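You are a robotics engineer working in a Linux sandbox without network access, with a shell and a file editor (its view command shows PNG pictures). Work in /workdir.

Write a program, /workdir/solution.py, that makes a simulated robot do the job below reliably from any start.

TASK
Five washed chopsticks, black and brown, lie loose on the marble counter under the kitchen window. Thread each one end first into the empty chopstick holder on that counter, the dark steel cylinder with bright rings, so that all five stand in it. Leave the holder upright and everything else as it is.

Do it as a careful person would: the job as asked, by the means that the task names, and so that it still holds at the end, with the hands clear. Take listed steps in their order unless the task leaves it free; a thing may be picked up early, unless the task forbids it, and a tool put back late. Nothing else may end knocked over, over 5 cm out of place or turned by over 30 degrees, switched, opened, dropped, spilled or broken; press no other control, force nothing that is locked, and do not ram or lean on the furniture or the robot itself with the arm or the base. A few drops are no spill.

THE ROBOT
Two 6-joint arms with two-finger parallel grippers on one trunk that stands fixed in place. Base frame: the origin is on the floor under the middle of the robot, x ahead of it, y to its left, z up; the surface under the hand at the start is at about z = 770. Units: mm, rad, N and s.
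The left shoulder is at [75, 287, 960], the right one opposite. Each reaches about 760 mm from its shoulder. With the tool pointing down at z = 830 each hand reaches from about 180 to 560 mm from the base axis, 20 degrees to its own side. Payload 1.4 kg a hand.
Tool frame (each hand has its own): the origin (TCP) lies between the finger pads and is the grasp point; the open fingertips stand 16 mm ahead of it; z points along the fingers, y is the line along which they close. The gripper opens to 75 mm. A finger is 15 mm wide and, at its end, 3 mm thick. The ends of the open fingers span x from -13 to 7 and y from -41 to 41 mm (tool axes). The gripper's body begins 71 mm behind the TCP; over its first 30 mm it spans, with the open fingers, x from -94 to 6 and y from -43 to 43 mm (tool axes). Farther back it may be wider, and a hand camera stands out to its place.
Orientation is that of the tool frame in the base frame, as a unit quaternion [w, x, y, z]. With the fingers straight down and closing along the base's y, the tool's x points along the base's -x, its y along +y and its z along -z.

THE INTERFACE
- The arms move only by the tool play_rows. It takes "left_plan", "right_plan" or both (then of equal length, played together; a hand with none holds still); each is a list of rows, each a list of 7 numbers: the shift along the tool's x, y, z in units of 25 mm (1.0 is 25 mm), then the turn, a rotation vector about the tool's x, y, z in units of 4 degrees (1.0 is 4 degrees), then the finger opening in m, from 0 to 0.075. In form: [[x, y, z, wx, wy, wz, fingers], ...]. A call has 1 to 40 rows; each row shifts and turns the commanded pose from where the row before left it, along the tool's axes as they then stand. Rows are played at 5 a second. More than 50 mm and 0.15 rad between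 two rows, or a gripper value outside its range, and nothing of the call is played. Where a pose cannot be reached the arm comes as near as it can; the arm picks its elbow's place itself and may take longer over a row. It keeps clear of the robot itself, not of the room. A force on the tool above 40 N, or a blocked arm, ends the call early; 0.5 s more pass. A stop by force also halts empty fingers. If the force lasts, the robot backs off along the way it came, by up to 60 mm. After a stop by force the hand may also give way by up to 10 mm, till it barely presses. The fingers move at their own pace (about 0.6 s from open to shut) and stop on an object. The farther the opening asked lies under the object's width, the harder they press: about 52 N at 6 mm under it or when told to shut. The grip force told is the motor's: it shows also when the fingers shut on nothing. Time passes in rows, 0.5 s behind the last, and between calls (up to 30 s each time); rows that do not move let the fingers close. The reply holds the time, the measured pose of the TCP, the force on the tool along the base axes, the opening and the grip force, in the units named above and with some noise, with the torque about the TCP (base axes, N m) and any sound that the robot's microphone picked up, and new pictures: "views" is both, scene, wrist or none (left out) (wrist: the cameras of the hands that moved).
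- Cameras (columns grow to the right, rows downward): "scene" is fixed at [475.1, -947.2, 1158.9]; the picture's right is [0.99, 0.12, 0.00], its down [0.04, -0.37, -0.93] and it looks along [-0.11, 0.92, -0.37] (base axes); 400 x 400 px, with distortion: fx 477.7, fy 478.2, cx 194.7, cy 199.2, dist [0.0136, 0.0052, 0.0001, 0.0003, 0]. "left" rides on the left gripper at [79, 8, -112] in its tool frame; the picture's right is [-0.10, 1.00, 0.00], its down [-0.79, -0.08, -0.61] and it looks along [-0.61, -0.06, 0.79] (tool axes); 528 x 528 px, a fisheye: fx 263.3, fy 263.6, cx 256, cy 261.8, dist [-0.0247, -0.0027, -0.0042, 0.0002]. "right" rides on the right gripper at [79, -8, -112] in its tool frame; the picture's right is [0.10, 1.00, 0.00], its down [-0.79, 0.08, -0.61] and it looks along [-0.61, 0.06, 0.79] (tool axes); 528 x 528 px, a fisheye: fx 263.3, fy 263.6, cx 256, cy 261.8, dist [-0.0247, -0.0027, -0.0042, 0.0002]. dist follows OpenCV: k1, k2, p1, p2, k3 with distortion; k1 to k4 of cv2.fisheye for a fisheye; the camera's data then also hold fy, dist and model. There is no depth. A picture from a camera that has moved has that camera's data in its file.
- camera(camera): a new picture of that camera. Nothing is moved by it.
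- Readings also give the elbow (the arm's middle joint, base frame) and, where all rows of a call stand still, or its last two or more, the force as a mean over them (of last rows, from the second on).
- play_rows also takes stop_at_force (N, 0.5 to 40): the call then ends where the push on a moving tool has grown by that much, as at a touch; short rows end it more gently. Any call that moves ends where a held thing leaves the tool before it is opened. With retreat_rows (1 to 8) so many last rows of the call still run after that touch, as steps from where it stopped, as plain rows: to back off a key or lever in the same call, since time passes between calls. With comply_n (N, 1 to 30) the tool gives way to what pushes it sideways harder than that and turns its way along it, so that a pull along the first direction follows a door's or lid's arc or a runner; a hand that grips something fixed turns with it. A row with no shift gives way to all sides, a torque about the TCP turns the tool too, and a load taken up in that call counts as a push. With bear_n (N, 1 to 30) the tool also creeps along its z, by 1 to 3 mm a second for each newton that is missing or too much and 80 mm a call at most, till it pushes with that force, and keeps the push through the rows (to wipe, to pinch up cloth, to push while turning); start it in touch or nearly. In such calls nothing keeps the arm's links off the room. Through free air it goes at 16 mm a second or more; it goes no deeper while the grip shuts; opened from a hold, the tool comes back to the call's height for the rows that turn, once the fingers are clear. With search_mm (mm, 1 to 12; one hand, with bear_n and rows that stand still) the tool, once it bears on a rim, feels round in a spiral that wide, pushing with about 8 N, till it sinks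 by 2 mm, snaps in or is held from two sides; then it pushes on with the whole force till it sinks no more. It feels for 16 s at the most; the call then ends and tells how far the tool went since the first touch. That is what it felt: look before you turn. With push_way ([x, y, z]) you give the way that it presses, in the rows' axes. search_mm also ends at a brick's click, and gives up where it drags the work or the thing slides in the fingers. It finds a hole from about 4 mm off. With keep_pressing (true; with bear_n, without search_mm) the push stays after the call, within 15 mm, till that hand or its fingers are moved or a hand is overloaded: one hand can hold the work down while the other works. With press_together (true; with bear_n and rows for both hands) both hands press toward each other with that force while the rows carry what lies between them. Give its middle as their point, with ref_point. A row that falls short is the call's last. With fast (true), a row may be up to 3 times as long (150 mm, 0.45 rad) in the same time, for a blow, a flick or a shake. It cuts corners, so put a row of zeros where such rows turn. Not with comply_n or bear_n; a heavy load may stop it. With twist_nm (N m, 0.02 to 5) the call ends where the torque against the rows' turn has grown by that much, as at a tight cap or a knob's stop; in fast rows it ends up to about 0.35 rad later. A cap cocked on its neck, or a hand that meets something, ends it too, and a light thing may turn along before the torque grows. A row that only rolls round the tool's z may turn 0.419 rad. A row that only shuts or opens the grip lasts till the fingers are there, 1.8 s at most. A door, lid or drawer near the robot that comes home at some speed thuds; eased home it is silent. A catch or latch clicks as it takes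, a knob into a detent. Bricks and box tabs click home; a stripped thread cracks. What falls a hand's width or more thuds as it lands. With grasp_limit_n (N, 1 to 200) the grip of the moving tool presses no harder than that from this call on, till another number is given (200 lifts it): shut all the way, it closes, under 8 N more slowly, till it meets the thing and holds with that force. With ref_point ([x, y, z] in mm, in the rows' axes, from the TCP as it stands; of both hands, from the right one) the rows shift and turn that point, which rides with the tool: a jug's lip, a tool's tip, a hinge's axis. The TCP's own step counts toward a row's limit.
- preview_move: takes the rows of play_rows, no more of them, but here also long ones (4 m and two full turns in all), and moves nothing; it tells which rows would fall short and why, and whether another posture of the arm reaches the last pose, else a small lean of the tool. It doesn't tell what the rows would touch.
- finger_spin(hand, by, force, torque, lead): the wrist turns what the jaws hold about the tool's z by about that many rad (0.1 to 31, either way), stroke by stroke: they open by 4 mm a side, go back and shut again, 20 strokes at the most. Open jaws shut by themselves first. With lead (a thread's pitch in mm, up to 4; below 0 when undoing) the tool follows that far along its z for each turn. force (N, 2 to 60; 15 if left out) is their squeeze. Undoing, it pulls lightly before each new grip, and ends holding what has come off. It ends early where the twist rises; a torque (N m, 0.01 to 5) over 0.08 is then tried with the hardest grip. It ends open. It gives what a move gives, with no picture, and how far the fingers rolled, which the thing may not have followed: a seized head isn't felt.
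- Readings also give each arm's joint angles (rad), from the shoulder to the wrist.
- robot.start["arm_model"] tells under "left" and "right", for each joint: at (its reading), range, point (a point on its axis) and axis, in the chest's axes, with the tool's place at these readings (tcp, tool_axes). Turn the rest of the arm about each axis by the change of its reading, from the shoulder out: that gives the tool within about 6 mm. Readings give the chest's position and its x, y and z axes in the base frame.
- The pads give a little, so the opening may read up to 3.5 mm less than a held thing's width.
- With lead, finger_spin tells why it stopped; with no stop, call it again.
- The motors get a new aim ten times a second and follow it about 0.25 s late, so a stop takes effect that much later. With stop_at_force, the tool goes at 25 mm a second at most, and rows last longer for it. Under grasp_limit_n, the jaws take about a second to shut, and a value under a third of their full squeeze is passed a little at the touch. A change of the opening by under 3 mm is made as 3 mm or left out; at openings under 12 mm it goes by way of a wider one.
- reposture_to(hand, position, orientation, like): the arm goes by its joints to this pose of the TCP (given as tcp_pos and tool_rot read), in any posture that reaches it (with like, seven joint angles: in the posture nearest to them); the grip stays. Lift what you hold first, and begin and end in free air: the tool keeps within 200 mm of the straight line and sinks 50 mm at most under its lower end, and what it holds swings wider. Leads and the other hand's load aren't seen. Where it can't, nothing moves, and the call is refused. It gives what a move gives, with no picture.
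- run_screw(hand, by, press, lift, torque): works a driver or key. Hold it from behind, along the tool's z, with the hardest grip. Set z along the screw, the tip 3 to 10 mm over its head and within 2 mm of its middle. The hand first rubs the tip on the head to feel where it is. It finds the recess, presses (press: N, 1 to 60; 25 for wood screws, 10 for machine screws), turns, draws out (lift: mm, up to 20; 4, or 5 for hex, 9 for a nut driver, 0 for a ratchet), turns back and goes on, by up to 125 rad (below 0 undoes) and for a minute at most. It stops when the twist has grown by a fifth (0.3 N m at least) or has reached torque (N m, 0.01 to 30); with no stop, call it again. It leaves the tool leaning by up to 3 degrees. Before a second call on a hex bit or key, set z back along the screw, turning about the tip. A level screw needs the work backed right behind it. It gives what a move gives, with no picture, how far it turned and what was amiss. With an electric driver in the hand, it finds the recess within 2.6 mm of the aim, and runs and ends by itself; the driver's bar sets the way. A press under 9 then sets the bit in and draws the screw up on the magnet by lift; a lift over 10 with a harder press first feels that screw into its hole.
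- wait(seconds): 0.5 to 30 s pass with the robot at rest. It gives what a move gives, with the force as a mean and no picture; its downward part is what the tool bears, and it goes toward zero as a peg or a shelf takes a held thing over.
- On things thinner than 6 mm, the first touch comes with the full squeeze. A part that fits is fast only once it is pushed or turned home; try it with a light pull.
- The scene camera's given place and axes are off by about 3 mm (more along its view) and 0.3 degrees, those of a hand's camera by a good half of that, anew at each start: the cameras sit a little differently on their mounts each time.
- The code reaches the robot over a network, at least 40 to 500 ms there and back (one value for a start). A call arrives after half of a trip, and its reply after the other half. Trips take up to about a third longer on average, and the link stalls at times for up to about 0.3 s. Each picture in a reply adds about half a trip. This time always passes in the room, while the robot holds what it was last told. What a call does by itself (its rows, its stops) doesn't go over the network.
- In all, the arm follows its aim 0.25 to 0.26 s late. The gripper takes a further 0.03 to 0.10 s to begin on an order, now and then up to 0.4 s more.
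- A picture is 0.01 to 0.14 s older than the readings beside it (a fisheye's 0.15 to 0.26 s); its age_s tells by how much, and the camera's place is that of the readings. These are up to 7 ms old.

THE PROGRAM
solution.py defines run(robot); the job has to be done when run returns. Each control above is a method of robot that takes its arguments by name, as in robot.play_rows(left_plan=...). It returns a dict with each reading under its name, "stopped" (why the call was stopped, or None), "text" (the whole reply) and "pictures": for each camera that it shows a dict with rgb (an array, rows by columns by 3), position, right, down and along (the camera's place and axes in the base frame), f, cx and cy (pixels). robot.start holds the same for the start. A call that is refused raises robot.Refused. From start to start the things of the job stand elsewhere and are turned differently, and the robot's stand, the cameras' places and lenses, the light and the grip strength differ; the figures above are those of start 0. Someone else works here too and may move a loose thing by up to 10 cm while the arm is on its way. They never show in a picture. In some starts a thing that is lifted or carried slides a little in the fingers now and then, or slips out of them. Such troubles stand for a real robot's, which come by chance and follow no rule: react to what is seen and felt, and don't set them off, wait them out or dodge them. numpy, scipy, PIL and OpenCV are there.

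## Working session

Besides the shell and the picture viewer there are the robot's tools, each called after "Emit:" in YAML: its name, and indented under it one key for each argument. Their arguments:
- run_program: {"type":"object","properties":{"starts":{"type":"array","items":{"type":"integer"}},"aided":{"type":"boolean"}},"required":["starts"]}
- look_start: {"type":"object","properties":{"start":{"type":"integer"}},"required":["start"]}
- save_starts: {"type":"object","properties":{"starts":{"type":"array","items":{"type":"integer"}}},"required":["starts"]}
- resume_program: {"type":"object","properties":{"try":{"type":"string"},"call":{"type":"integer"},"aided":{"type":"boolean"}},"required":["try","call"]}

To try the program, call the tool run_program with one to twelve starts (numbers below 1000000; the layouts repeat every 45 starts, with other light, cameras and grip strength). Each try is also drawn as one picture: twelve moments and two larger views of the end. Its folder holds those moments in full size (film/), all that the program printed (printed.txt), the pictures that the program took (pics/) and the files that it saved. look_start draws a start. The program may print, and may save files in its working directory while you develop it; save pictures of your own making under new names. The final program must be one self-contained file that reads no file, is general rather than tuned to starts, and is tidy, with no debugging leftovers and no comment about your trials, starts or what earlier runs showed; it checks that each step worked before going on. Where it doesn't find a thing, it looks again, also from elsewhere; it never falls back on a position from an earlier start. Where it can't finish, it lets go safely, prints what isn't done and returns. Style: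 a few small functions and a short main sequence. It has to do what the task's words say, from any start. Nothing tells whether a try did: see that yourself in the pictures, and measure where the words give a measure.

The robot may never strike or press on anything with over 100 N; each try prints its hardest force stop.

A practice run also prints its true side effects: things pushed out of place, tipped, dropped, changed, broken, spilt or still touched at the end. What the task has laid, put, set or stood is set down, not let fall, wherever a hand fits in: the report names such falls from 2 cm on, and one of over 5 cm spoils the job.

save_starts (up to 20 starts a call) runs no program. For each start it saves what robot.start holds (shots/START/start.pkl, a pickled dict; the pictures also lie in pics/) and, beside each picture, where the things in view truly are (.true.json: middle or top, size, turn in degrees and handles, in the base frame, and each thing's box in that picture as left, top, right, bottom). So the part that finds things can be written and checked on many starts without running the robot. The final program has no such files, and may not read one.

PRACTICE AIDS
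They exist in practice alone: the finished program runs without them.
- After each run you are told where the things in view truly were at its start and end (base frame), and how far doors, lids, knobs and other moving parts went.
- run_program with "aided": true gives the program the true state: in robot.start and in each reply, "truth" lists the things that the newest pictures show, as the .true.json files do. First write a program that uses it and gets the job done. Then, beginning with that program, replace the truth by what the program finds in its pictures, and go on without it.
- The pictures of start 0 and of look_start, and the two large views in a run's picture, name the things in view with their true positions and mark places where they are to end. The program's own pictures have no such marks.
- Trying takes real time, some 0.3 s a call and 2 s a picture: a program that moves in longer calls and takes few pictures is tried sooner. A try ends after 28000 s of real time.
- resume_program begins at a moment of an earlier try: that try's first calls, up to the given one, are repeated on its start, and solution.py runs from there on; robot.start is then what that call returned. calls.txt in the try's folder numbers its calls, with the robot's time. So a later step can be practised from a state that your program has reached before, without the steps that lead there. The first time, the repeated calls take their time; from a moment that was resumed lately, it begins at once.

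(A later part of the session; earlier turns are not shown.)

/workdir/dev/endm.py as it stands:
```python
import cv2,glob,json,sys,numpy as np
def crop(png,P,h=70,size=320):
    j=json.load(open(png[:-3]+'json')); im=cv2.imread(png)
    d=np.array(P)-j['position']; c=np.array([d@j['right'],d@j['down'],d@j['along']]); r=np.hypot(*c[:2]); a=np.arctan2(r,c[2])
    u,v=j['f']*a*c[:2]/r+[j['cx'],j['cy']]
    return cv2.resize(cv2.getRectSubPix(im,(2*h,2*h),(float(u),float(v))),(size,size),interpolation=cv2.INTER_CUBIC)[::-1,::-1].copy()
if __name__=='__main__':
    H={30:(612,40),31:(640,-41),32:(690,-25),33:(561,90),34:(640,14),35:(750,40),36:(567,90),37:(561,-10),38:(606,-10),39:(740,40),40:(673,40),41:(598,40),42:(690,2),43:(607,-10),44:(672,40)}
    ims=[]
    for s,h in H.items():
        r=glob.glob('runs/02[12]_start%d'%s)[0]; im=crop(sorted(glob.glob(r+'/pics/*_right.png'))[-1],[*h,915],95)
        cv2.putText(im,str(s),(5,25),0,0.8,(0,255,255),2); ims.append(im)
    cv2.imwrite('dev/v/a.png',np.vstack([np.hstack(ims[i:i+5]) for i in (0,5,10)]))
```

View /workdir/dev/v/a.png

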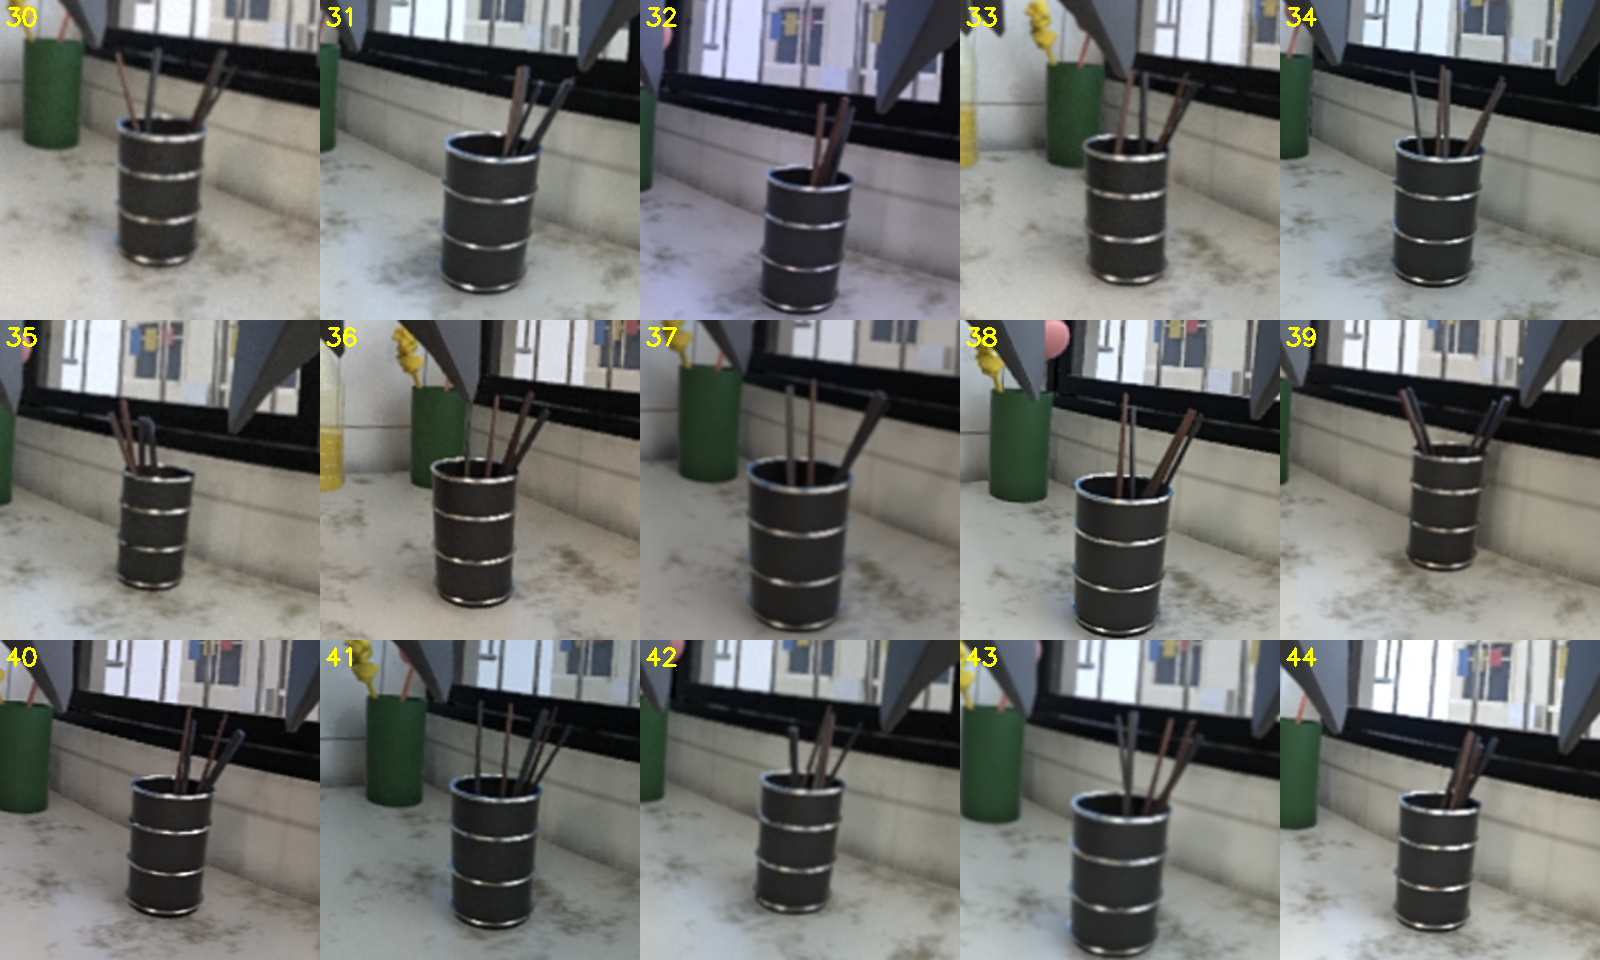

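View /workdir/dev/v/b.png

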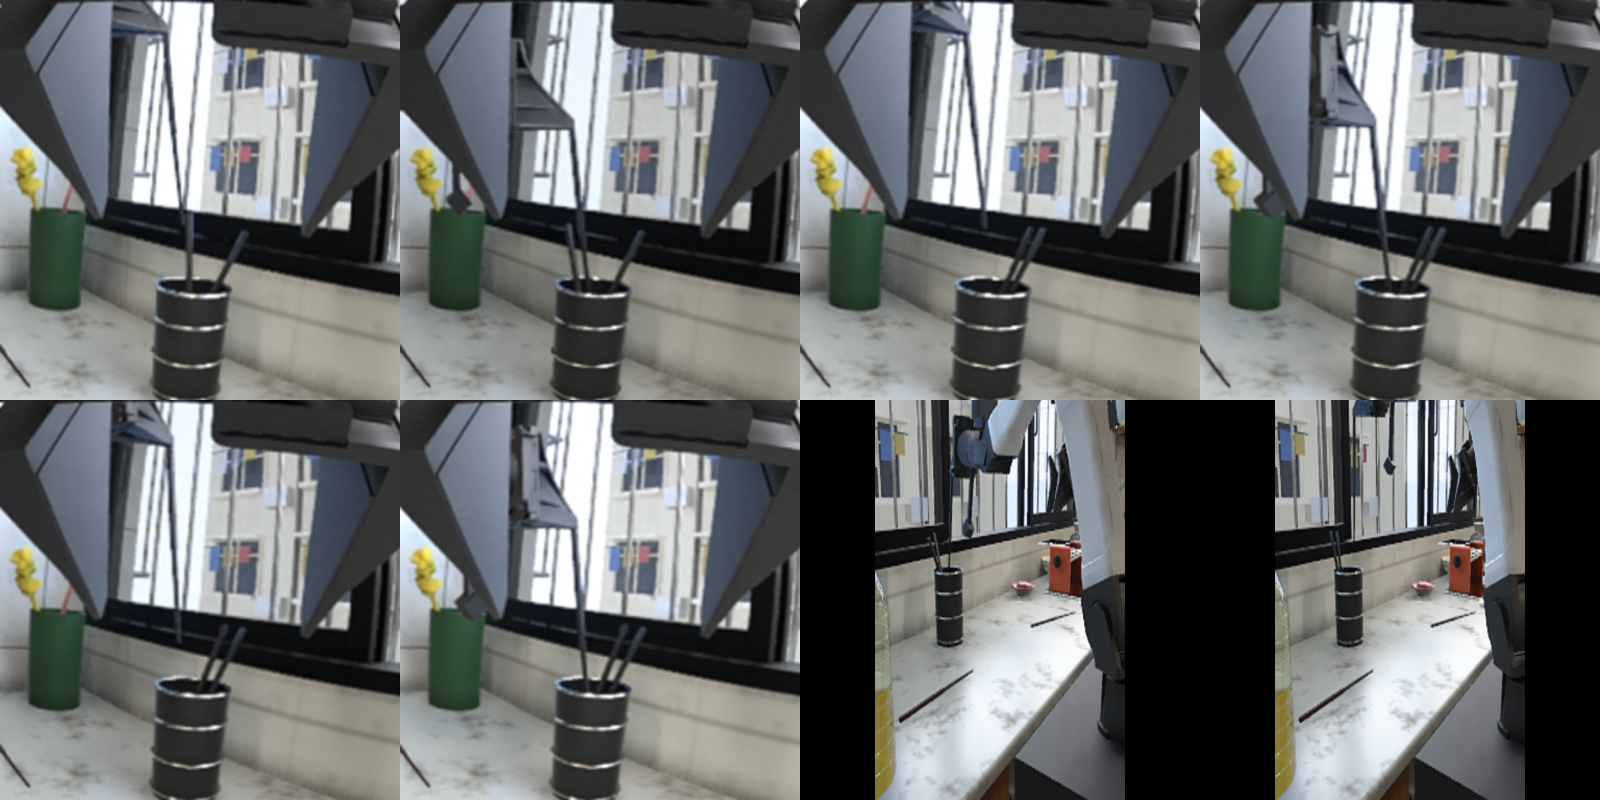

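Emit:
run_program:
  starts: [1016,20471,333335,4079,58214,690123,7777,81234,905551,12345,250006,999998]

```text
start 1016: the program ran to its end; ended at 597 s after 307 calls; force stops 0; side effects: none; picture: runs/023_start1016/film.png
truly, at the start (base frame, mm): chopstick middle [431.0, 297.0, 773.0], turned -29.0 degrees; chopstick holder top [752.0, 40.0, 773.0], turned 0.0 degrees; chopstick middle [570.0, 237.0, 773.0], turned -98.0 degrees; chopstick middle [630.0, 166.0, 773.0], turned 80.0 degrees; chopstick middle [558.0, -301.0, 773.0], turned 90.0 degrees; chopstick middle [622.0, -220.0, 773.0], turned -90.0 degrees; cooking oil bottle middle [480.0, 500.0, 920.0], turned -59.0 degrees; food cover middle [420.0, 671.0, 1303.0], turned 180.0 degrees; bottle brush middle [705.0, 471.0, 931.0], turned -1.0 degrees
truly, at the end (base frame, mm): chopstick middle [751.0, 63.0, 884.0], turned 55.0 degrees; chopstick holder top [752.0, 40.0, 773.0], turned 0.0 degrees; chopstick middle [725.0, 52.0, 888.0], turned -152.0 degrees; chopstick middle [776.0, 46.0, 885.0], turned -121.0 degrees; chopstick middle [734.0, 33.0, 884.0], turned -179.0 degrees; chopstick middle [740.0, 38.0, 887.0], turned -142.0 degrees; cooking oil bottle middle [480.0, 500.0, 920.0], turned -59.0 degrees; bottle brush middle [705.0, 471.0, 931.0], turned -1.0 degrees; plastic ladle middle [723.0, 437.0, 939.0], turned -1.0 degrees; dough slab middle [450.0, -530.0, 781.0], turned 0.0 degrees; chopstick holder middle [752.0, 40.0, 845.0], turned 0.0 degrees; utensil pot middle [735.0, 470.0, 870.0], turned 0.0 degrees
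truly, parts that move: first kitchen window slides from 0 (shut) to 535 (open) mm: 0 at the start, 0 to 0 on the way, 0 at the end; noodle machine gap dial turns from 0 (shut) to 120 (open) degrees: 0 at the start, 0 to 0 on the way, 0 at the end; noodle machine crank turns from 0 (shut) to 360 (open) degrees: 0 at the start, 0 to 0 on the way, 0 at the end; pan drawer slides from 0 (shut) to 499 (open) mm: 0 at the start, 0 to 0 on the way, 0 at the end; plate cupboard door turns from 0 (shut) to 100 (open) degrees: 0 at the start, 0 to 0 on the way, 0 at the end
Setback: the chopstick is no longer where it was seen
Setback: the fingers did not shut on one chopstick
Done: all chopsticks stand in the holder.

start 20471: the program ran to its end; ended at 330 s after 175 calls; force stops 0; side effects: none; picture: runs/023_start20471/film.png
truly, at the start (base frame, mm): chopstick middle [320.0, 240.0, 773.0], turned 70.0 degrees; chopstick holder top [598.0, 40.0, 773.0], turned 0.0 degrees; chopstick middle [408.0, 240.0, 773.0], turned 90.0 degrees; chopstick middle [555.0, 205.0, 773.0], turned -180.0 degrees; chopstick middle [379.0, -372.0, 773.0], turned -59.0 degrees; chopstick middle [444.0, -207.0, 773.0], turned 166.0 degrees; chopstick holder middle [598.0, 40.0, 845.0], turned 0.0 degrees; cooking oil bottle middle [430.0, 500.0, 920.0], turned -59.0 degrees; plastic ladle middle [673.0, 437.0, 939.0], turned -1.0 degrees; bottle brush middle [655.0, 471.0, 931.0], turned -1.0 degrees
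truly, at the end (base frame, mm): chopstick middle [612.0, 19.0, 885.0], turned 165.0 degrees; chopstick holder top [598.0, 40.0, 773.0], turned 0.0 degrees; chopstick middle [625.0, 44.0, 887.0], turned 154.0 degrees; chopstick middle [608.0, 33.0, 886.0], turned -10.0 degrees; chopstick middle [615.0, 50.0, 883.0], turned -132.0 degrees; chopstick middle [612.0, 64.0, 889.0], turned -147.0 degrees; plastic ladle middle [673.0, 437.0, 939.0], turned -1.0 degrees; chopstick holder middle [598.0, 40.0, 845.0], turned 0.0 degrees; bottle brush middle [655.0, 471.0, 931.0], turned -1.0 degrees; cooking oil bottle middle [430.0, 500.0, 920.0], turned -59.0 degrees; utensil pot middle [685.0, 470.0, 870.0], turned 0.0 degrees; dough slab middle [400.0, -530.0, 781.0], turned 0.0 degrees; noodle machine gap dial middle [580.0, -591.0, 875.0], turned to 0.0 degrees (shut 0.0, open 120.0)
truly, parts that move: noodle machine gap dial turns from 0 (shut) to 120 (open) degrees: 0 at the start, 0 to 0 on the way, 0 at the end; first kitchen window slides from 0 (shut) to 535 (open) mm: 0 at the start, 0 to 0 on the way, 0 at the end; pan drawer slides from 0 (shut) to 499 (open) mm: 0 at the start, 0 to 0 on the way, 0 at the end
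Done: all chopsticks stand in the holder.

start 333335: the program ran to its end; ended at 362 s after 175 calls; force stops 0; side effects: none; picture: runs/023_start333335/film.png
truly, at the start (base frame, mm): chopstick middle [342.0, 111.0, 773.0], turned -69.0 degrees; chopstick holder top [640.0, -13.0, 773.0], turned 0.0 degrees; chopstick middle [450.0, 187.0, 773.0], turned 90.0 degrees; chopstick middle [589.0, 270.0, 773.0], turned 25.0 degrees; chopstick middle [414.0, -264.0, 773.0], turned 98.0 degrees; chopstick middle [499.0, -245.0, 773.0], turned 91.0 degrees; chopstick holder middle [640.0, -13.0, 845.0], turned 0.0 degrees; cooking oil bottle middle [430.0, 500.0, 920.0], turned -59.0 degrees; dough slab middle [400.0, -530.0, 781.0], turned 0.0 degrees
truly, at the end (base frame, mm): chopstick middle [661.0, -7.0, 885.0], turned 20.0 degrees; chopstick holder top [640.0, -13.0, 773.0], turned 0.0 degrees; chopstick middle [648.0, -30.0, 884.0], turned 137.0 degrees; chopstick middle [645.0, -22.0, 887.0], turned 119.0 degrees; chopstick middle [662.0, -20.0, 884.0], turned -160.0 degrees; chopstick middle [661.0, -13.0, 884.0], turned -160.0 degrees; plastic ladle middle [673.0, 437.0, 939.0], turned -1.0 degrees; bottle brush middle [655.0, 471.0, 931.0], turned -1.0 degrees; cooking oil bottle middle [430.0, 500.0, 920.0], turned -59.0 degrees; chopstick holder middle [640.0, -13.0, 845.0], turned 0.0 degrees; dough slab middle [400.0, -530.0, 781.0], turned 0.0 degrees; utensil pot middle [685.0, 470.0, 870.0], turned 0.0 degrees; noodle machine gap dial middle [580.0, -591.0, 875.0], turned to 0.0 degrees (shut 0.0, open 120.0)
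truly, parts that move: noodle machine gap dial turns from 0 (shut) to 120 (open) degrees: 0 at the start, 0 to 0 on the way, 0 at the end; pan drawer slides from 0 (shut) to 499 (open) mm: 0 at the start, 0 to 0 on the way, 0 at the end; noodle machine crank turns from 0 (shut) to 360 (open) degrees: 0 at the start, 0 to 0 on the way, 0 at the end; first kitchen window slides from 0 (shut) to 535 (open) mm: 0 at the start, 0 to 0 on the way, 0 at the end
Done: all chopsticks stand in the holder.

start 4079: the program ran to its end; ended at 342 s after 163 calls; force stops 0; side effects: none; picture: runs/023_start4079/film.png
truly, at the start (base frame, mm): chopstick middle [359.0, 177.0, 773.0], turned 82.0 degrees; chopstick holder top [640.0, 1.0, 773.0], turned 0.0 degrees; chopstick middle [451.0, 111.0, 773.0], turned -92.0 degrees; chopstick middle [515.0, 87.0, 773.0], turned 94.0 degrees; chopstick middle [396.0, -342.0, 773.0], turned -99.0 degrees; chopstick middle [470.0, -160.0, 773.0], turned -89.0 degrees; chopstick holder middle [640.0, 1.0, 845.0], turned 0.0 degrees; cooking oil bottle middle [430.0, 500.0, 920.0], turned -59.0 degrees; rice bowl middle [400.0, 172.0, 544.0], turned 0.0 degrees; dough slab middle [400.0, -530.0, 781.0], turned 0.0 degrees
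truly, at the end (base frame, mm): chopstick middle [658.0, -10.0, 884.0], turned 144.0 degrees; chopstick holder top [640.0, 1.0, 773.0], turned 0.0 degrees; chopstick middle [659.0, -3.0, 884.0], turned 144.0 degrees; chopstick middle [663.0, 2.0, 885.0], turned -36.0 degrees; chopstick middle [648.0, 18.0, 884.0], turned 44.0 degrees; chopstick middle [641.0, 28.0, 886.0], turned 37.0 degrees; plastic ladle middle [673.0, 437.0, 939.0], turned -1.0 degrees; bottle brush middle [655.0, 471.0, 931.0], turned -1.0 degrees; cooking oil bottle middle [430.0, 500.0, 920.0], turned -59.0 degrees; chopstick holder middle [640.0, 1.0, 845.0], turned 0.0 degrees; utensil pot middle [685.0, 470.0, 870.0], turned 0.0 degrees; dough slab middle [400.0, -530.0, 781.0], turned 0.0 degrees; noodle machine gap dial middle [580.0, -591.0, 875.0], turned to 0.0 degrees (shut 0.0, open 120.0)
truly, parts that move: noodle machine gap dial turns from 0 (shut) to 120 (open) degrees: 0 at the start, 0 to 0 on the way, 0 at the end; first kitchen window slides from 0 (shut) to 535 (open) mm: 0 at the start, 0 to 0 on the way, 0 at the end; pan drawer slides from 0 (shut) to 499 (open) mm: 0 at the start, 0 to 0 on the way, 0 at the end; noodle machine crank turns from 0 (shut) to 360 (open) degrees: 0 at the start, 0 to 0 on the way, 0 at the end; spring scale pan slides from -1 (shut) to 22 (open) mm: 0 at the start, 0 to 0 on the way, 0 at the end; noodle machine roller turns from 0 (shut) to 360 (open) degrees: 0 at the start, 0 to 0 on the way, 0 at the end
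Done: all chopsticks stand in the holder.

start 58214: the program ran to its end; ended at 305 s after 157 calls; force stops 0; side effects: none; picture: runs/023_start58214/film.png
truly, at the start (base frame, mm): chopstick middle [359.0, 177.0, 773.0], turned 82.0 degrees; chopstick holder top [640.0, 1.0, 773.0], turned 0.0 degrees; chopstick middle [451.0, 111.0, 773.0], turned -92.0 degrees; chopstick middle [515.0, 87.0, 773.0], turned 94.0 degrees; chopstick middle [396.0, -342.0, 773.0], turned -99.0 degrees; chopstick middle [470.0, -160.0, 773.0], turned -89.0 degrees; cooking oil bottle middle [430.0, 500.0, 920.0], turned -59.0 degrees; chopstick holder middle [640.0, 1.0, 845.0], turned 0.0 degrees; bottle brush middle [655.0, 471.0, 931.0], turned -1.0 degrees; plastic ladle middle [673.0, 437.0, 939.0], turned -1.0 degrees; dough slab middle [400.0, -530.0, 781.0], turned 0.0 degrees
truly, at the end (base frame, mm): chopstick middle [646.0, -16.0, 883.0], turned 108.0 degrees; chopstick holder top [640.0, 1.0, 773.0], turned 0.0 degrees; chopstick middle [659.0, -14.0, 886.0], turned 147.0 degrees; chopstick middle [665.0, -6.0, 889.0], turned -32.0 degrees; chopstick middle [645.0, 23.0, 884.0], turned -135.0 degrees; chopstick middle [639.0, 28.0, 886.0], turned 43.0 degrees; plastic ladle middle [673.0, 437.0, 939.0], turned -1.0 degrees; bottle brush middle [655.0, 471.0, 931.0], turned -1.0 degrees; cooking oil bottle middle [430.0, 500.0, 920.0], turned -59.0 degrees; chopstick holder middle [640.0, 1.0, 845.0], turned 0.0 degrees; utensil pot middle [685.0, 470.0, 870.0], turned 0.0 degrees; dough slab middle [400.0, -530.0, 781.0], turned 0.0 degrees
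truly, parts that move: noodle machine gap dial turns from 0 (shut) to 120 (open) degrees: 0 at the start, 0 to 0 on the way, 0 at the end; first kitchen window slides from 0 (shut) to 535 (open) mm: 0 at the start, 0 to 0 on the way, 0 at the end; pan drawer slides from 0 (shut) to 499 (open) mm: 0 at the start, 0 to 0 on the way, 0 at the end; plate cupboard door turns from 0 (shut) to 100 (open) degrees: 0 at the start, 0 to 0 on the way, 0 at the end
Done: all chopsticks stand in the holder.

start 690123: the program ran to its end; ended at 342 s after 180 calls; force stops 0; side effects: none; picture: runs/023_start690123/film.png
truly, at the start (base frame, mm): chopstick middle [316.0, 219.0, 773.0], turned 72.0 degrees; chopstick holder top [588.0, 90.0, 773.0], turned 0.0 degrees; chopstick middle [410.0, 258.0, 773.0], turned 79.0 degrees; chopstick middle [534.0, 276.0, 773.0], turned 102.0 degrees; chopstick middle [383.0, -271.0, 773.0], turned -70.0 degrees; chopstick middle [501.0, -100.0, 773.0], turned -17.0 degrees; chopstick holder middle [588.0, 90.0, 845.0], turned 0.0 degrees; cooking oil bottle middle [430.0, 550.0, 920.0], turned -59.0 degrees; plastic ladle middle [673.0, 487.0, 939.0], turned -1.0 degrees; bottle brush middle [655.0, 521.0, 931.0], turned -1.0 degrees
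truly, at the end (base frame, mm): chopstick middle [614.0, 92.0, 887.0], turned 165.0 degrees; chopstick holder top [588.0, 90.0, 773.0], turned 0.0 degrees; chopstick middle [606.0, 74.0, 885.0], turned -180.0 degrees; chopstick middle [606.0, 68.0, 887.0], turned 1.0 degrees; chopstick middle [595.0, 110.0, 885.0], turned 74.0 degrees; chopstick middle [593.0, 100.0, 890.0], turned -144.0 degrees; chopstick holder middle [588.0, 90.0, 845.0], turned 0.0 degrees; plastic ladle middle [673.0, 487.0, 939.0], turned -1.0 degrees; bottle brush middle [655.0, 521.0, 931.0], turned -1.0 degrees; cooking oil bottle middle [430.0, 550.0, 920.0], turned -59.0 degrees; dough slab middle [400.0, -480.0, 781.0], turned 0.0 degrees; noodle machine gap dial middle [580.0, -541.0, 875.0], turned to 0.0 degrees (shut 0.0, open 120.0); utensil pot middle [685.0, 520.0, 870.0], turned 0.0 degrees
truly, parts that move: noodle machine gap dial turns from 0 (shut) to 120 (open) degrees: 0 at the start, 0 to 0 on the way, 0 at the end; first kitchen window slides from 0 (shut) to 535 (open) mm: 0 at the start, 0 to 0 on the way, 0 at the end; noodle machine crank turns from 0 (shut) to 360 (open) degrees: 0 at the start, 0 to 0 on the way, 0 at the end; pan drawer slides from 0 (shut) to 499 (open) mm: 0 at the start, 0 to 0 on the way, 0 at the end; spring scale pan slides from -1 (shut) to 22 (open) mm: 0 at the start, 0 to 0 on the way, 0 at the end
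Done: all chopsticks stand in the holder.

start 7777: the program ran to its end; ended at 402 s after 193 calls; force stops 0; side effects: none; picture: runs/023_start7777/film.png
truly, at the start (base frame, mm): chopstick middle [323.0, 149.0, 773.0], turned 111.0 degrees; chopstick holder top [561.0, -10.0, 773.0], turned 0.0 degrees; chopstick middle [400.0, 103.0, 773.0], turned 90.0 degrees; chopstick middle [570.0, 188.0, 773.0], turned -111.0 degrees; chopstick middle [390.0, -368.0, 773.0], turned -93.0 degrees; chopstick middle [508.0, -204.0, 773.0], turned -177.0 degrees; chopstick holder middle [561.0, -10.0, 845.0], turned 0.0 degrees; cooking oil bottle middle [430.0, 450.0, 920.0], turned -59.0 degrees; bottle brush middle [655.0, 421.0, 931.0], turned -1.0 degrees; dough slab middle [400.0, -580.0, 781.0], turned 0.0 degrees; plastic ladle middle [673.0, 387.0, 939.0], turned -1.0 degrees; rice bowl middle [400.0, 122.0, 544.0], turned 0.0 degrees; rice bowl middle [400.0, 122.0, 530.0], turned 0.0 degrees
truly, at the end (base frame, mm): chopstick middle [568.0, -29.0, 883.0], turned 99.0 degrees; chopstick holder top [561.0, -10.0, 773.0], turned 0.0 degrees; chopstick middle [588.0, -26.0, 891.0], turned -61.0 degrees; chopstick middle [577.0, -8.0, 885.0], turned -21.0 degrees; chopstick middle [584.0, -1.0, 886.0], turned -130.0 degrees; chopstick middle [564.0, -1.0, 892.0], turned 48.0 degrees; cooking oil bottle middle [430.0, 450.0, 920.0], turned -59.0 degrees; bottle brush middle [655.0, 421.0, 931.0], turned -1.0 degrees; plastic ladle middle [673.0, 387.0, 939.0], turned -1.0 degrees; chopstick holder middle [561.0, -10.0, 845.0], turned 0.0 degrees; utensil pot middle [685.0, 420.0, 870.0], turned 0.0 degrees
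truly, parts that move: first kitchen window slides from 0 (shut) to 535 (open) mm: 0 at the start, 0 to 0 on the way, 0 at the end; plate cupboard door turns from 0 (shut) to 100 (open) degrees: 0 at the start, 0 to 0 on the way, 0 at the end; pan drawer slides from 0 (shut) to 499 (open) mm: 0 at the start, 0 to 0 on the way, 0 at the end; noodle machine gap dial turns from 0 (shut) to 120 (open) degrees: 0 at the start, 0 to 0 on the way, 0 at the end
Done: all chopsticks stand in the holder.

start 81234: the program ran to its end; ended at 422 s after 182 calls; force stops 0; side effects: none; picture: runs/023_start81234/film.png
truly, at the start (base frame, mm): chopstick middle [333.0, 264.0, 773.0], turned 44.0 degrees; chopstick holder top [692.0, -10.0, 773.0], turned 0.0 degrees; chopstick middle [500.0, 171.0, 773.0], turned -107.0 degrees; chopstick middle [588.0, 230.0, 773.0], turned -101.0 degrees; chopstick middle [471.0, -332.0, 773.0], turned -90.0 degrees; chopstick middle [562.0, -270.0, 773.0], turned -90.0 degrees; cooking oil bottle middle [430.0, 450.0, 920.0], turned -59.0 degrees; chopstick holder middle [692.0, -10.0, 845.0], turned 0.0 degrees; bottle brush middle [655.0, 421.0, 931.0], turned -1.0 degrees; plastic ladle middle [673.0, 387.0, 939.0], turned -1.0 degrees; dough slab middle [400.0, -580.0, 781.0], turned 0.0 degrees
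truly, at the end (base frame, mm): chopstick middle [696.0, -15.0, 891.0], turned 111.0 degrees; chopstick holder top [692.0, -10.0, 773.0], turned 0.0 degrees; chopstick middle [674.0, -33.0, 887.0], turned -75.0 degrees; chopstick middle [709.0, -28.0, 885.0], turned -2.0 degrees; chopstick middle [713.0, -18.0, 886.0], turned 1.0 degrees; chopstick middle [711.0, -12.0, 883.0], turned 5.0 degrees; bottle brush middle [655.0, 421.0, 931.0], turned -1.0 degrees; cooking oil bottle middle [430.0, 450.0, 920.0], turned -59.0 degrees; plastic ladle middle [673.0, 387.0, 939.0], turned -1.0 degrees; utensil pot middle [685.0, 420.0, 870.0], turned 0.0 degrees; chopstick holder middle [692.0, -10.0, 845.0], turned 0.0 degrees
truly, parts that move: noodle machine gap dial turns from 0 (shut) to 120 (open) degrees: 0 at the start, 0 to 0 on the way, 0 at the end; pan drawer slides from 0 (shut) to 499 (open) mm: 0 at the start, 0 to 0 on the way, 0 at the end; noodle machine crank turns from 0 (shut) to 360 (open) degrees: 0 at the start, 0 to 0 on the way, 0 at the end; first kitchen window slides from 0 (shut) to 535 (open) mm: 0 at the start, 0 to 0 on the way, 0 at the end; oil cupboard door turns from 0 (shut) to 100 (open) degrees: 0 at the start, 0 to 0 on the way, 0 at the end
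Done: all chopsticks stand in the holder.

start 905551: the program ran to its end; ended at 391 s after 206 calls; force stops 0; side effects: none; picture: runs/023_start905551/film.png
truly, at the start (base frame, mm): chopstick middle [299.0, 141.0, 773.0], turned -106.0 degrees; chopstick holder top [606.0, 40.0, 773.0], turned 0.0 degrees; chopstick middle [416.0, 240.0, 773.0], turned 90.0 degrees; chopstick middle [530.0, 272.0, 773.0], turned 120.0 degrees; chopstick middle [383.0, -236.0, 773.0], turned 115.0 degrees; chopstick middle [502.0, -156.0, 773.0], turned 93.0 degrees; chopstick holder middle [606.0, 40.0, 845.0], turned 0.0 degrees; cooking oil bottle middle [430.0, 500.0, 920.0], turned -59.0 degrees; rice bowl middle [400.0, 172.0, 544.0], turned 0.0 degrees; bottle brush middle [655.0, 471.0, 931.0], turned -1.0 degrees; plastic ladle middle [673.0, 437.0, 939.0], turned -1.0 degrees
truly, at the end (base frame, mm): chopstick middle [623.0, 30.0, 883.0], turned 128.0 degrees; chopstick holder top [606.0, 40.0, 773.0], turned 0.0 degrees; chopstick middle [597.0, 12.0, 888.0], turned 130.0 degrees; chopstick middle [614.0, 21.0, 885.0], turned -59.0 degrees; chopstick middle [594.0, 61.0, 884.0], turned 82.0 degrees; chopstick middle [634.0, 41.0, 889.0], turned -170.0 degrees; plastic ladle middle [673.0, 437.0, 939.0], turned -1.0 degrees; bottle brush middle [655.0, 471.0, 931.0], turned -1.0 degrees; cooking oil bottle middle [430.0, 500.0, 920.0], turned -59.0 degrees; chopstick holder middle [606.0, 40.0, 845.0], turned 0.0 degrees; utensil pot middle [685.0, 470.0, 870.0], turned 0.0 degrees; dough slab middle [400.0, -530.0, 781.0], turned 0.0 degrees
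truly, parts that move: noodle machine gap dial turns from 0 (shut) to 120 (open) degrees: 0 at the start, 0 to 0 on the way, 0 at the end; pan drawer slides from 0 (shut) to 499 (open) mm: 0 at the start, 0 to 0 on the way, 0 at the end; first kitchen window slides from 0 (shut) to 535 (open) mm: 0 at the start, 0 to 0 on the way, 0 at the end; oil cupboard door turns from 0 (shut) to 100 (open) degrees: 0 at the start, 0 to 0 on the way, 0 at the end; plate cupboard door turns from 0 (shut) to 100 (open) degrees: 0 at the start, 0 to 0 on the way, 0 at the end
Setback: left hand out of reach, approached as far as the arm can: row 1 (row 1: the arm can't take that pose from this posture; short by 0.0 mm and 0.052 rad)
Done: all chopsticks stand in the holder.

start 12345: the program ran to its end; ended at 404 s after 201 calls; force stops 0; side effects: none; picture: runs/023_start12345/film.png
truly, at the start (base frame, mm): chopstick middle [374.0, 220.0, 773.0], turned -114.0 degrees; chopstick holder top [740.0, 90.0, 773.0], turned 0.0 degrees; chopstick middle [507.0, 227.0, 773.0], turned -101.0 degrees; chopstick middle [640.0, 181.0, 773.0], turned -100.0 degrees; chopstick middle [478.0, -192.0, 773.0], turned -163.0 degrees; chopstick middle [610.0, -170.0, 773.0], turned -90.0 degrees; cooking oil bottle middle [430.0, 550.0, 920.0], turned -59.0 degrees; bottle brush middle [655.0, 521.0, 931.0], turned -1.0 degrees; plastic ladle middle [673.0, 487.0, 939.0], turned -1.0 degrees; dough slab middle [400.0, -480.0, 781.0], turned 0.0 degrees
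truly, at the end (base frame, mm): chopstick middle [772.0, 88.0, 892.0], turned -174.0 degrees; chopstick holder top [740.0, 90.0, 773.0], turned 0.0 degrees; chopstick middle [733.0, 68.0, 885.0], turned 118.0 degrees; chopstick middle [745.0, 109.0, 884.0], turned -81.0 degrees; chopstick middle [748.0, 93.0, 892.0], turned -136.0 degrees; chopstick middle [758.0, 76.0, 885.0], turned -82.0 degrees; plastic ladle middle [673.0, 487.0, 939.0], turned -1.0 degrees; bottle brush middle [655.0, 521.0, 931.0], turned -1.0 degrees; cooking oil bottle middle [430.0, 550.0, 920.0], turned -59.0 degrees; dough slab middle [400.0, -480.0, 781.0], turned 0.0 degrees; noodle machine gap dial middle [580.0, -541.0, 875.0], turned to 0.0 degrees (shut 0.0, open 120.0); chopstick holder middle [740.0, 90.0, 845.0], turned 0.0 degrees; utensil pot middle [685.0, 520.0, 870.0], turned 0.0 degrees
truly, parts that move: noodle machine gap dial turns from 0 (shut) to 120 (open) degrees: 0 at the start, 0 to 0 on the way, 0 at the end; spring scale pan slides from -1 (shut) to 22 (open) mm: 0 at the start, 0 to 0 on the way, 0 at the end; first kitchen window slides from 0 (shut) to 535 (open) mm: 0 at the start, 0 to 0 on the way, 0 at the end; noodle machine crank turns from 0 (shut) to 360 (open) degrees: 0 at the start, 0 to 0 on the way, 0 at the end; pan drawer slides from 0 (shut) to 499 (open) mm: 0 at the start, 0 to 0 on the way, 0 at the end; plate cupboard door turns from 0 (shut) to 100 (open) degrees: 0 at the start, 0 to 0 on the way, 0 at the end
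Done: all chopsticks stand in the holder.

start 250006: the program ran to its end; ended at 449 s after 188 calls; force stops 0; side effects: none; picture: runs/023_start250006/film.png
truly, at the start (base frame, mm): chopstick middle [356.0, 130.0, 773.0], turned -82.0 degrees; chopstick holder top [640.0, -41.0, 773.0], turned 0.0 degrees; chopstick middle [494.0, 254.0, 773.0], turned 99.0 degrees; chopstick middle [629.0, 205.0, 773.0], turned -85.0 degrees; chopstick middle [450.0, -331.0, 773.0], turned -90.0 degrees; chopstick middle [510.0, -301.0, 773.0], turned -90.0 degrees; chopstick holder middle [640.0, -41.0, 845.0], turned 0.0 degrees; cooking oil bottle middle [430.0, 500.0, 920.0], turned -59.0 degrees; rice bowl middle [400.0, 172.0, 544.0], turned 0.0 degrees
truly, at the end (base frame, mm): chopstick middle [639.0, -54.0, 886.0], turned -65.0 degrees; chopstick holder top [640.0, -41.0, 773.0], turned 0.0 degrees; chopstick middle [641.0, -63.0, 884.0], turned 127.0 degrees; chopstick middle [641.0, -49.0, 892.0], turned 78.0 degrees; chopstick middle [661.0, -43.0, 883.0], turned 16.0 degrees; chopstick middle [660.0, -49.0, 884.0], turned 15.0 degrees; plastic ladle middle [673.0, 437.0, 939.0], turned -1.0 degrees; bottle brush middle [655.0, 471.0, 931.0], turned -1.0 degrees; cooking oil bottle middle [430.0, 500.0, 920.0], turned -59.0 degrees; chopstick holder middle [640.0, -41.0, 845.0], turned 0.0 degrees; dough slab middle [400.0, -530.0, 781.0], turned 0.0 degrees; utensil pot middle [685.0, 470.0, 870.0], turned 0.0 degrees; noodle machine gap dial middle [580.0, -591.0, 875.0], turned to 0.0 degrees (shut 0.0, open 120.0)
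truly, parts that move: noodle machine gap dial turns from 0 (shut) to 120 (open) degrees: 0 at the start, 0 to 0 on the way, 0 at the end; pan drawer slides from 0 (shut) to 499 (open) mm: 0 at the start, 0 to 0 on the way, 0 at the end; noodle machine crank turns from 0 (shut) to 360 (open) degrees: 0 at the start, 0 to 0 on the way, 0 at the end; first kitchen window slides from 0 (shut) to 535 (open) mm: 0 at the start, 0 to 0 on the way, 0 at the end; noodle machine roller turns from 0 (shut) to 360 (open) degrees: 0 at the start, 0 to 0 on the way, 0 at the end
Done: all chopsticks stand in the holder.

start 999998: the program ran to its end; ended at 391 s after 180 calls; force stops 0; side effects: none; picture: runs/023_start999998/film.png
truly, at the start (base frame, mm): chopstick middle [319.0, 240.0, 773.0], turned 90.0 degrees; chopstick holder top [569.0, 40.0, 773.0], turned 0.0 degrees; chopstick middle [361.0, 164.0, 773.0], turned 92.0 degrees; chopstick middle [454.0, 360.0, 773.0], turned -161.0 degrees; chopstick middle [377.0, -268.0, 773.0], turned 94.0 degrees; chopstick middle [547.0, -215.0, 773.0], turned 134.0 degrees; chopstick holder middle [569.0, 40.0, 845.0], turned 0.0 degrees; cooking oil bottle middle [480.0, 500.0, 920.0], turned -59.0 degrees; bottle brush middle [705.0, 471.0, 931.0], turned -1.0 degrees; plastic ladle middle [723.0, 437.0, 939.0], turned -1.0 degrees
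truly, at the end (base frame, mm): chopstick middle [571.0, 19.0, 884.0], turned 126.0 degrees; chopstick holder top [569.0, 40.0, 773.0], turned 0.0 degrees; chopstick middle [595.0, 46.0, 886.0], turned 150.0 degrees; chopstick middle [573.0, 26.0, 891.0], turned -70.0 degrees; chopstick middle [577.0, 58.0, 883.0], turned -86.0 degrees; chopstick middle [586.0, 45.0, 885.0], turned 51.0 degrees; chopstick holder middle [569.0, 40.0, 845.0], turned 0.0 degrees; cooking oil bottle middle [480.0, 500.0, 920.0], turned -59.0 degrees; bottle brush middle [705.0, 471.0, 931.0], turned -1.0 degrees; plastic ladle middle [723.0, 437.0, 939.0], turned -1.0 degrees; dough slab middle [450.0, -530.0, 781.0], turned 0.0 degrees; utensil pot middle [735.0, 470.0, 870.0], turned 0.0 degrees
truly, parts that move: noodle machine gap dial turns from 0 (shut) to 120 (open) degrees: 0 at the start, 0 to 0 on the way, 0 at the end; first kitchen window slides from 0 (shut) to 535 (open) mm: 0 at the start, 0 to 0 on the way, 0 at the end; pan drawer slides from 0 (shut) to 499 (open) mm: 0 at the start, 0 to 0 on the way, 0 at the end; spring scale pan slides from -1 (shut) to 22 (open) mm: 0 at the start, 0 to 0 on the way, 0 at the end; noodle machine roller turns from 0 (shut) to 360 (open) degrees: 0 at the start, 0 to 0 on the way, 0 at the end; noodle machine crank turns from 0 (shut) to 360 (open) degrees: 0 at the start, 0 to 0 on the way, 0 at the end; plate cupboard door turns from 0 (shut) to 100 (open) degrees: 0 at the start, 0 to 0 on the way, 0 at the end; oil cupboard door turns from 0 (shut) to 100 (open) degrees: 0 at the start, 0 to 0 on the way, 0 at the end
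Done: all chopsticks stand in the holder.
```

```bash
cd /workdir; cmp solution.py dev/final_021.py && echo same; awk '$4 ~ /^cam/ {printf "%s:%s ",$1,$2}' runs/022_start40/calls.txt | cut -c60-500; echo; ls runs/022_start40/pics | grep png | tr '\n' ' ' | sed 's/.png//g'
```

```text
same
:37.2 20:39.9 22:64.2 31:80.5 33:86.2 35:90.5 46:116.3 55:132.5 57:140.2 59:144.3 70:171.0 78:185.2 80:192.6 82:196.7 93:221.1 101:235.6 103:242.6 105:246.6 108:252.4 110:256.1 112:260.2 124:289.3 133:305.5 135:313.9 137:318.0 148:341.8 150:346.0 152:352.0 154:356.5 156:359.2 158:362.6 160:366.9 162:372.7 164:377.2 166:379.8 

000_left 000_right 000_scene 002_left 005_right 007_left 010_left 012_left 015_left 017_right 020_right 022_right 025_right 028_left 039_right 042_right 044_right 059_right 070_left 073_left 075_left 089_left 098_right 101_right 103_right 116_right 125_left 128_left 130_left 133_left 136_left 138_left 152_left 162_right 164_right 166_right 179_left 181_left 183_left 185_left 187_left 190_right 192_right 194_right 196_right 198_right 
```

```bash
cd /workdir; cmp solution.py dev/final_021.py && cmp solution.py runs/023_start999998/solution.py && echo "same as tested"; grep -nE "open\(|pickle|note\(|truth|import os" solution.py; grep -c "" solution.py; grep -H Setback runs/02[123]_*/printed.txt | cut -c1-150
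python - <<'E'
import sys; sys.path.insert(0,'dev')
from endm import *
H={1016:(752,40),20471:(598,40),333335:(640,-13),4079:(640,1),58214:(640,1),690123:(588,90),7777:(561,-10),81234:(692,-10),905551:(606,40),12345:(740,90),250006:(640,-41),999998:(569,40)}
ims=[]
for s,h in H.items():
    im=crop(sorted(glob.glob('runs/023_start%d/pics/*_right.png'%s))[-1],[*h,915],95,300)
    cv2.putText(im,str(s),(5,25),0,0.8,(0,255,255),2); ims.append(im)
row=[crop('runs/022_start40/pics/%03d_left.png'%i,[673,40,1060],140,300) for i in (128,130,136,138)]
for im,t in zip(row,('40 above','40 entered','40 retry above','40 retry entered')): cv2.putText(im,t,(5,25),0,0.7,(0,255,255),2)
cv2.imwrite('dev/v/a.png',np.vstack([np.hstack(ims[i:i+4]) for i in (0,4,8)]+[np.hstack(row)]))
E
```

```text
same as tested
1004
runs/022_start40/printed.txt:Setback: the chopstick has turned in the fingers
runs/022_start44/printed.txt:Setback: the chopstick did not reach the holder's floor
runs/022_start44/printed.txt:Setback: the chopstick did not reach the holder's floor
runs/023_start1016/printed.txt:Setback: the chopstick is no longer where it was seen
runs/023_start1016/printed.txt:Setback: the fingers did not shut on one chopstick
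runs/023_start905551/printed.txt:Setback: left hand out of reach, approached as far as the arm can: row 1 (row 1: the arm can't take that pose from th
```

View /workdir/dev/v/a.png

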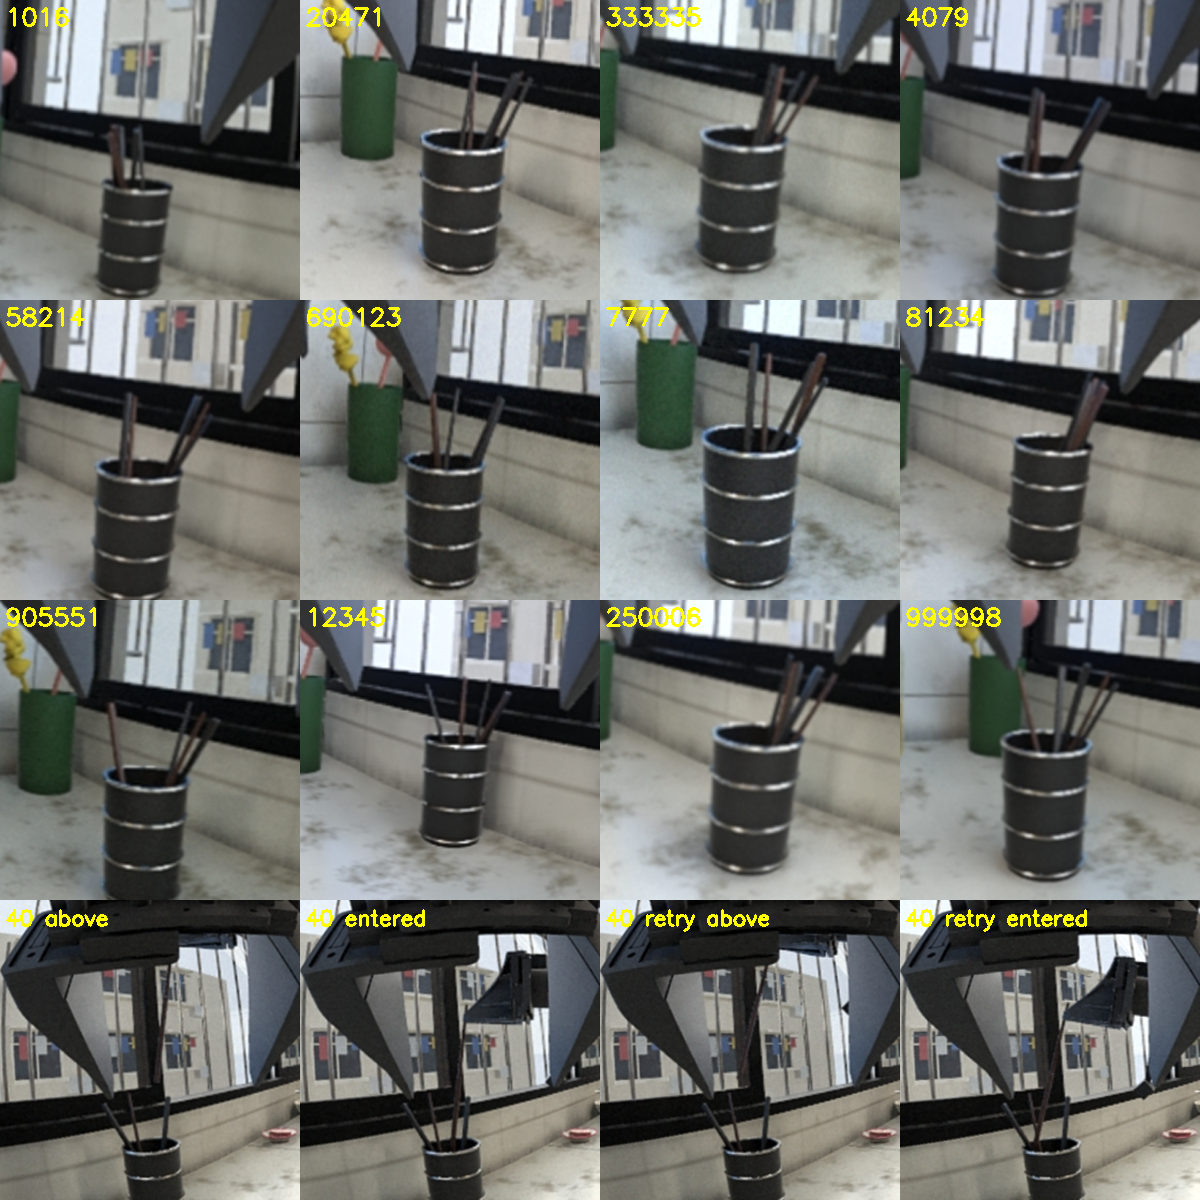

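```bash
cd /workdir && cmp solution.py dev/final_021.py && echo "same as tested" && python3 -m py_compile solution.py && echo compiles && wc -l solution.py && echo "--- file access / truth / leftovers:" && grep -nE "open\(|pickle|truth|imwrite|imread|np\.load|np\.save|\.json|TODO|debug" solution.py; echo "--- imports:"; grep -nE "^(import|from) " solution.py; echo "--- main:"; sed -n '/^def run/,$p' solution.py
```

```text
same as tested
compiles
1004 solution.py
--- file access / truth / leftovers:
--- imports:
5:from the hands. One that lies awkwardly is first laid on a better spot, or raked nearer.
8:from collections import namedtuple
9:from contextlib import suppress
10:from functools import partial
11:from itertools import combinations, product
13:import cv2
14:import numpy as np
15:from scipy import ndimage
16:from scipy.optimize import least_squares
17:from scipy.spatial.transform import Rotation
--- main:
def run(robot):
    arms = {side: Arm(robot, side) for side in SIGN}
    counter = first_look(robot, arms)
    cleared = work(arms, counter)
    if carrier(arms):
        with suppress(Setback):
            lay_down(carrier(arms), arms, counter)
        recover(arms, counter)
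    if cleared and len(counter.leans) >= COUNT:
        print("Done: all chopsticks stand in the holder.")
    else:
        print(f"Not done: {len(counter.leans)} of {COUNT} chopsticks are known to stand in the holder.")
```

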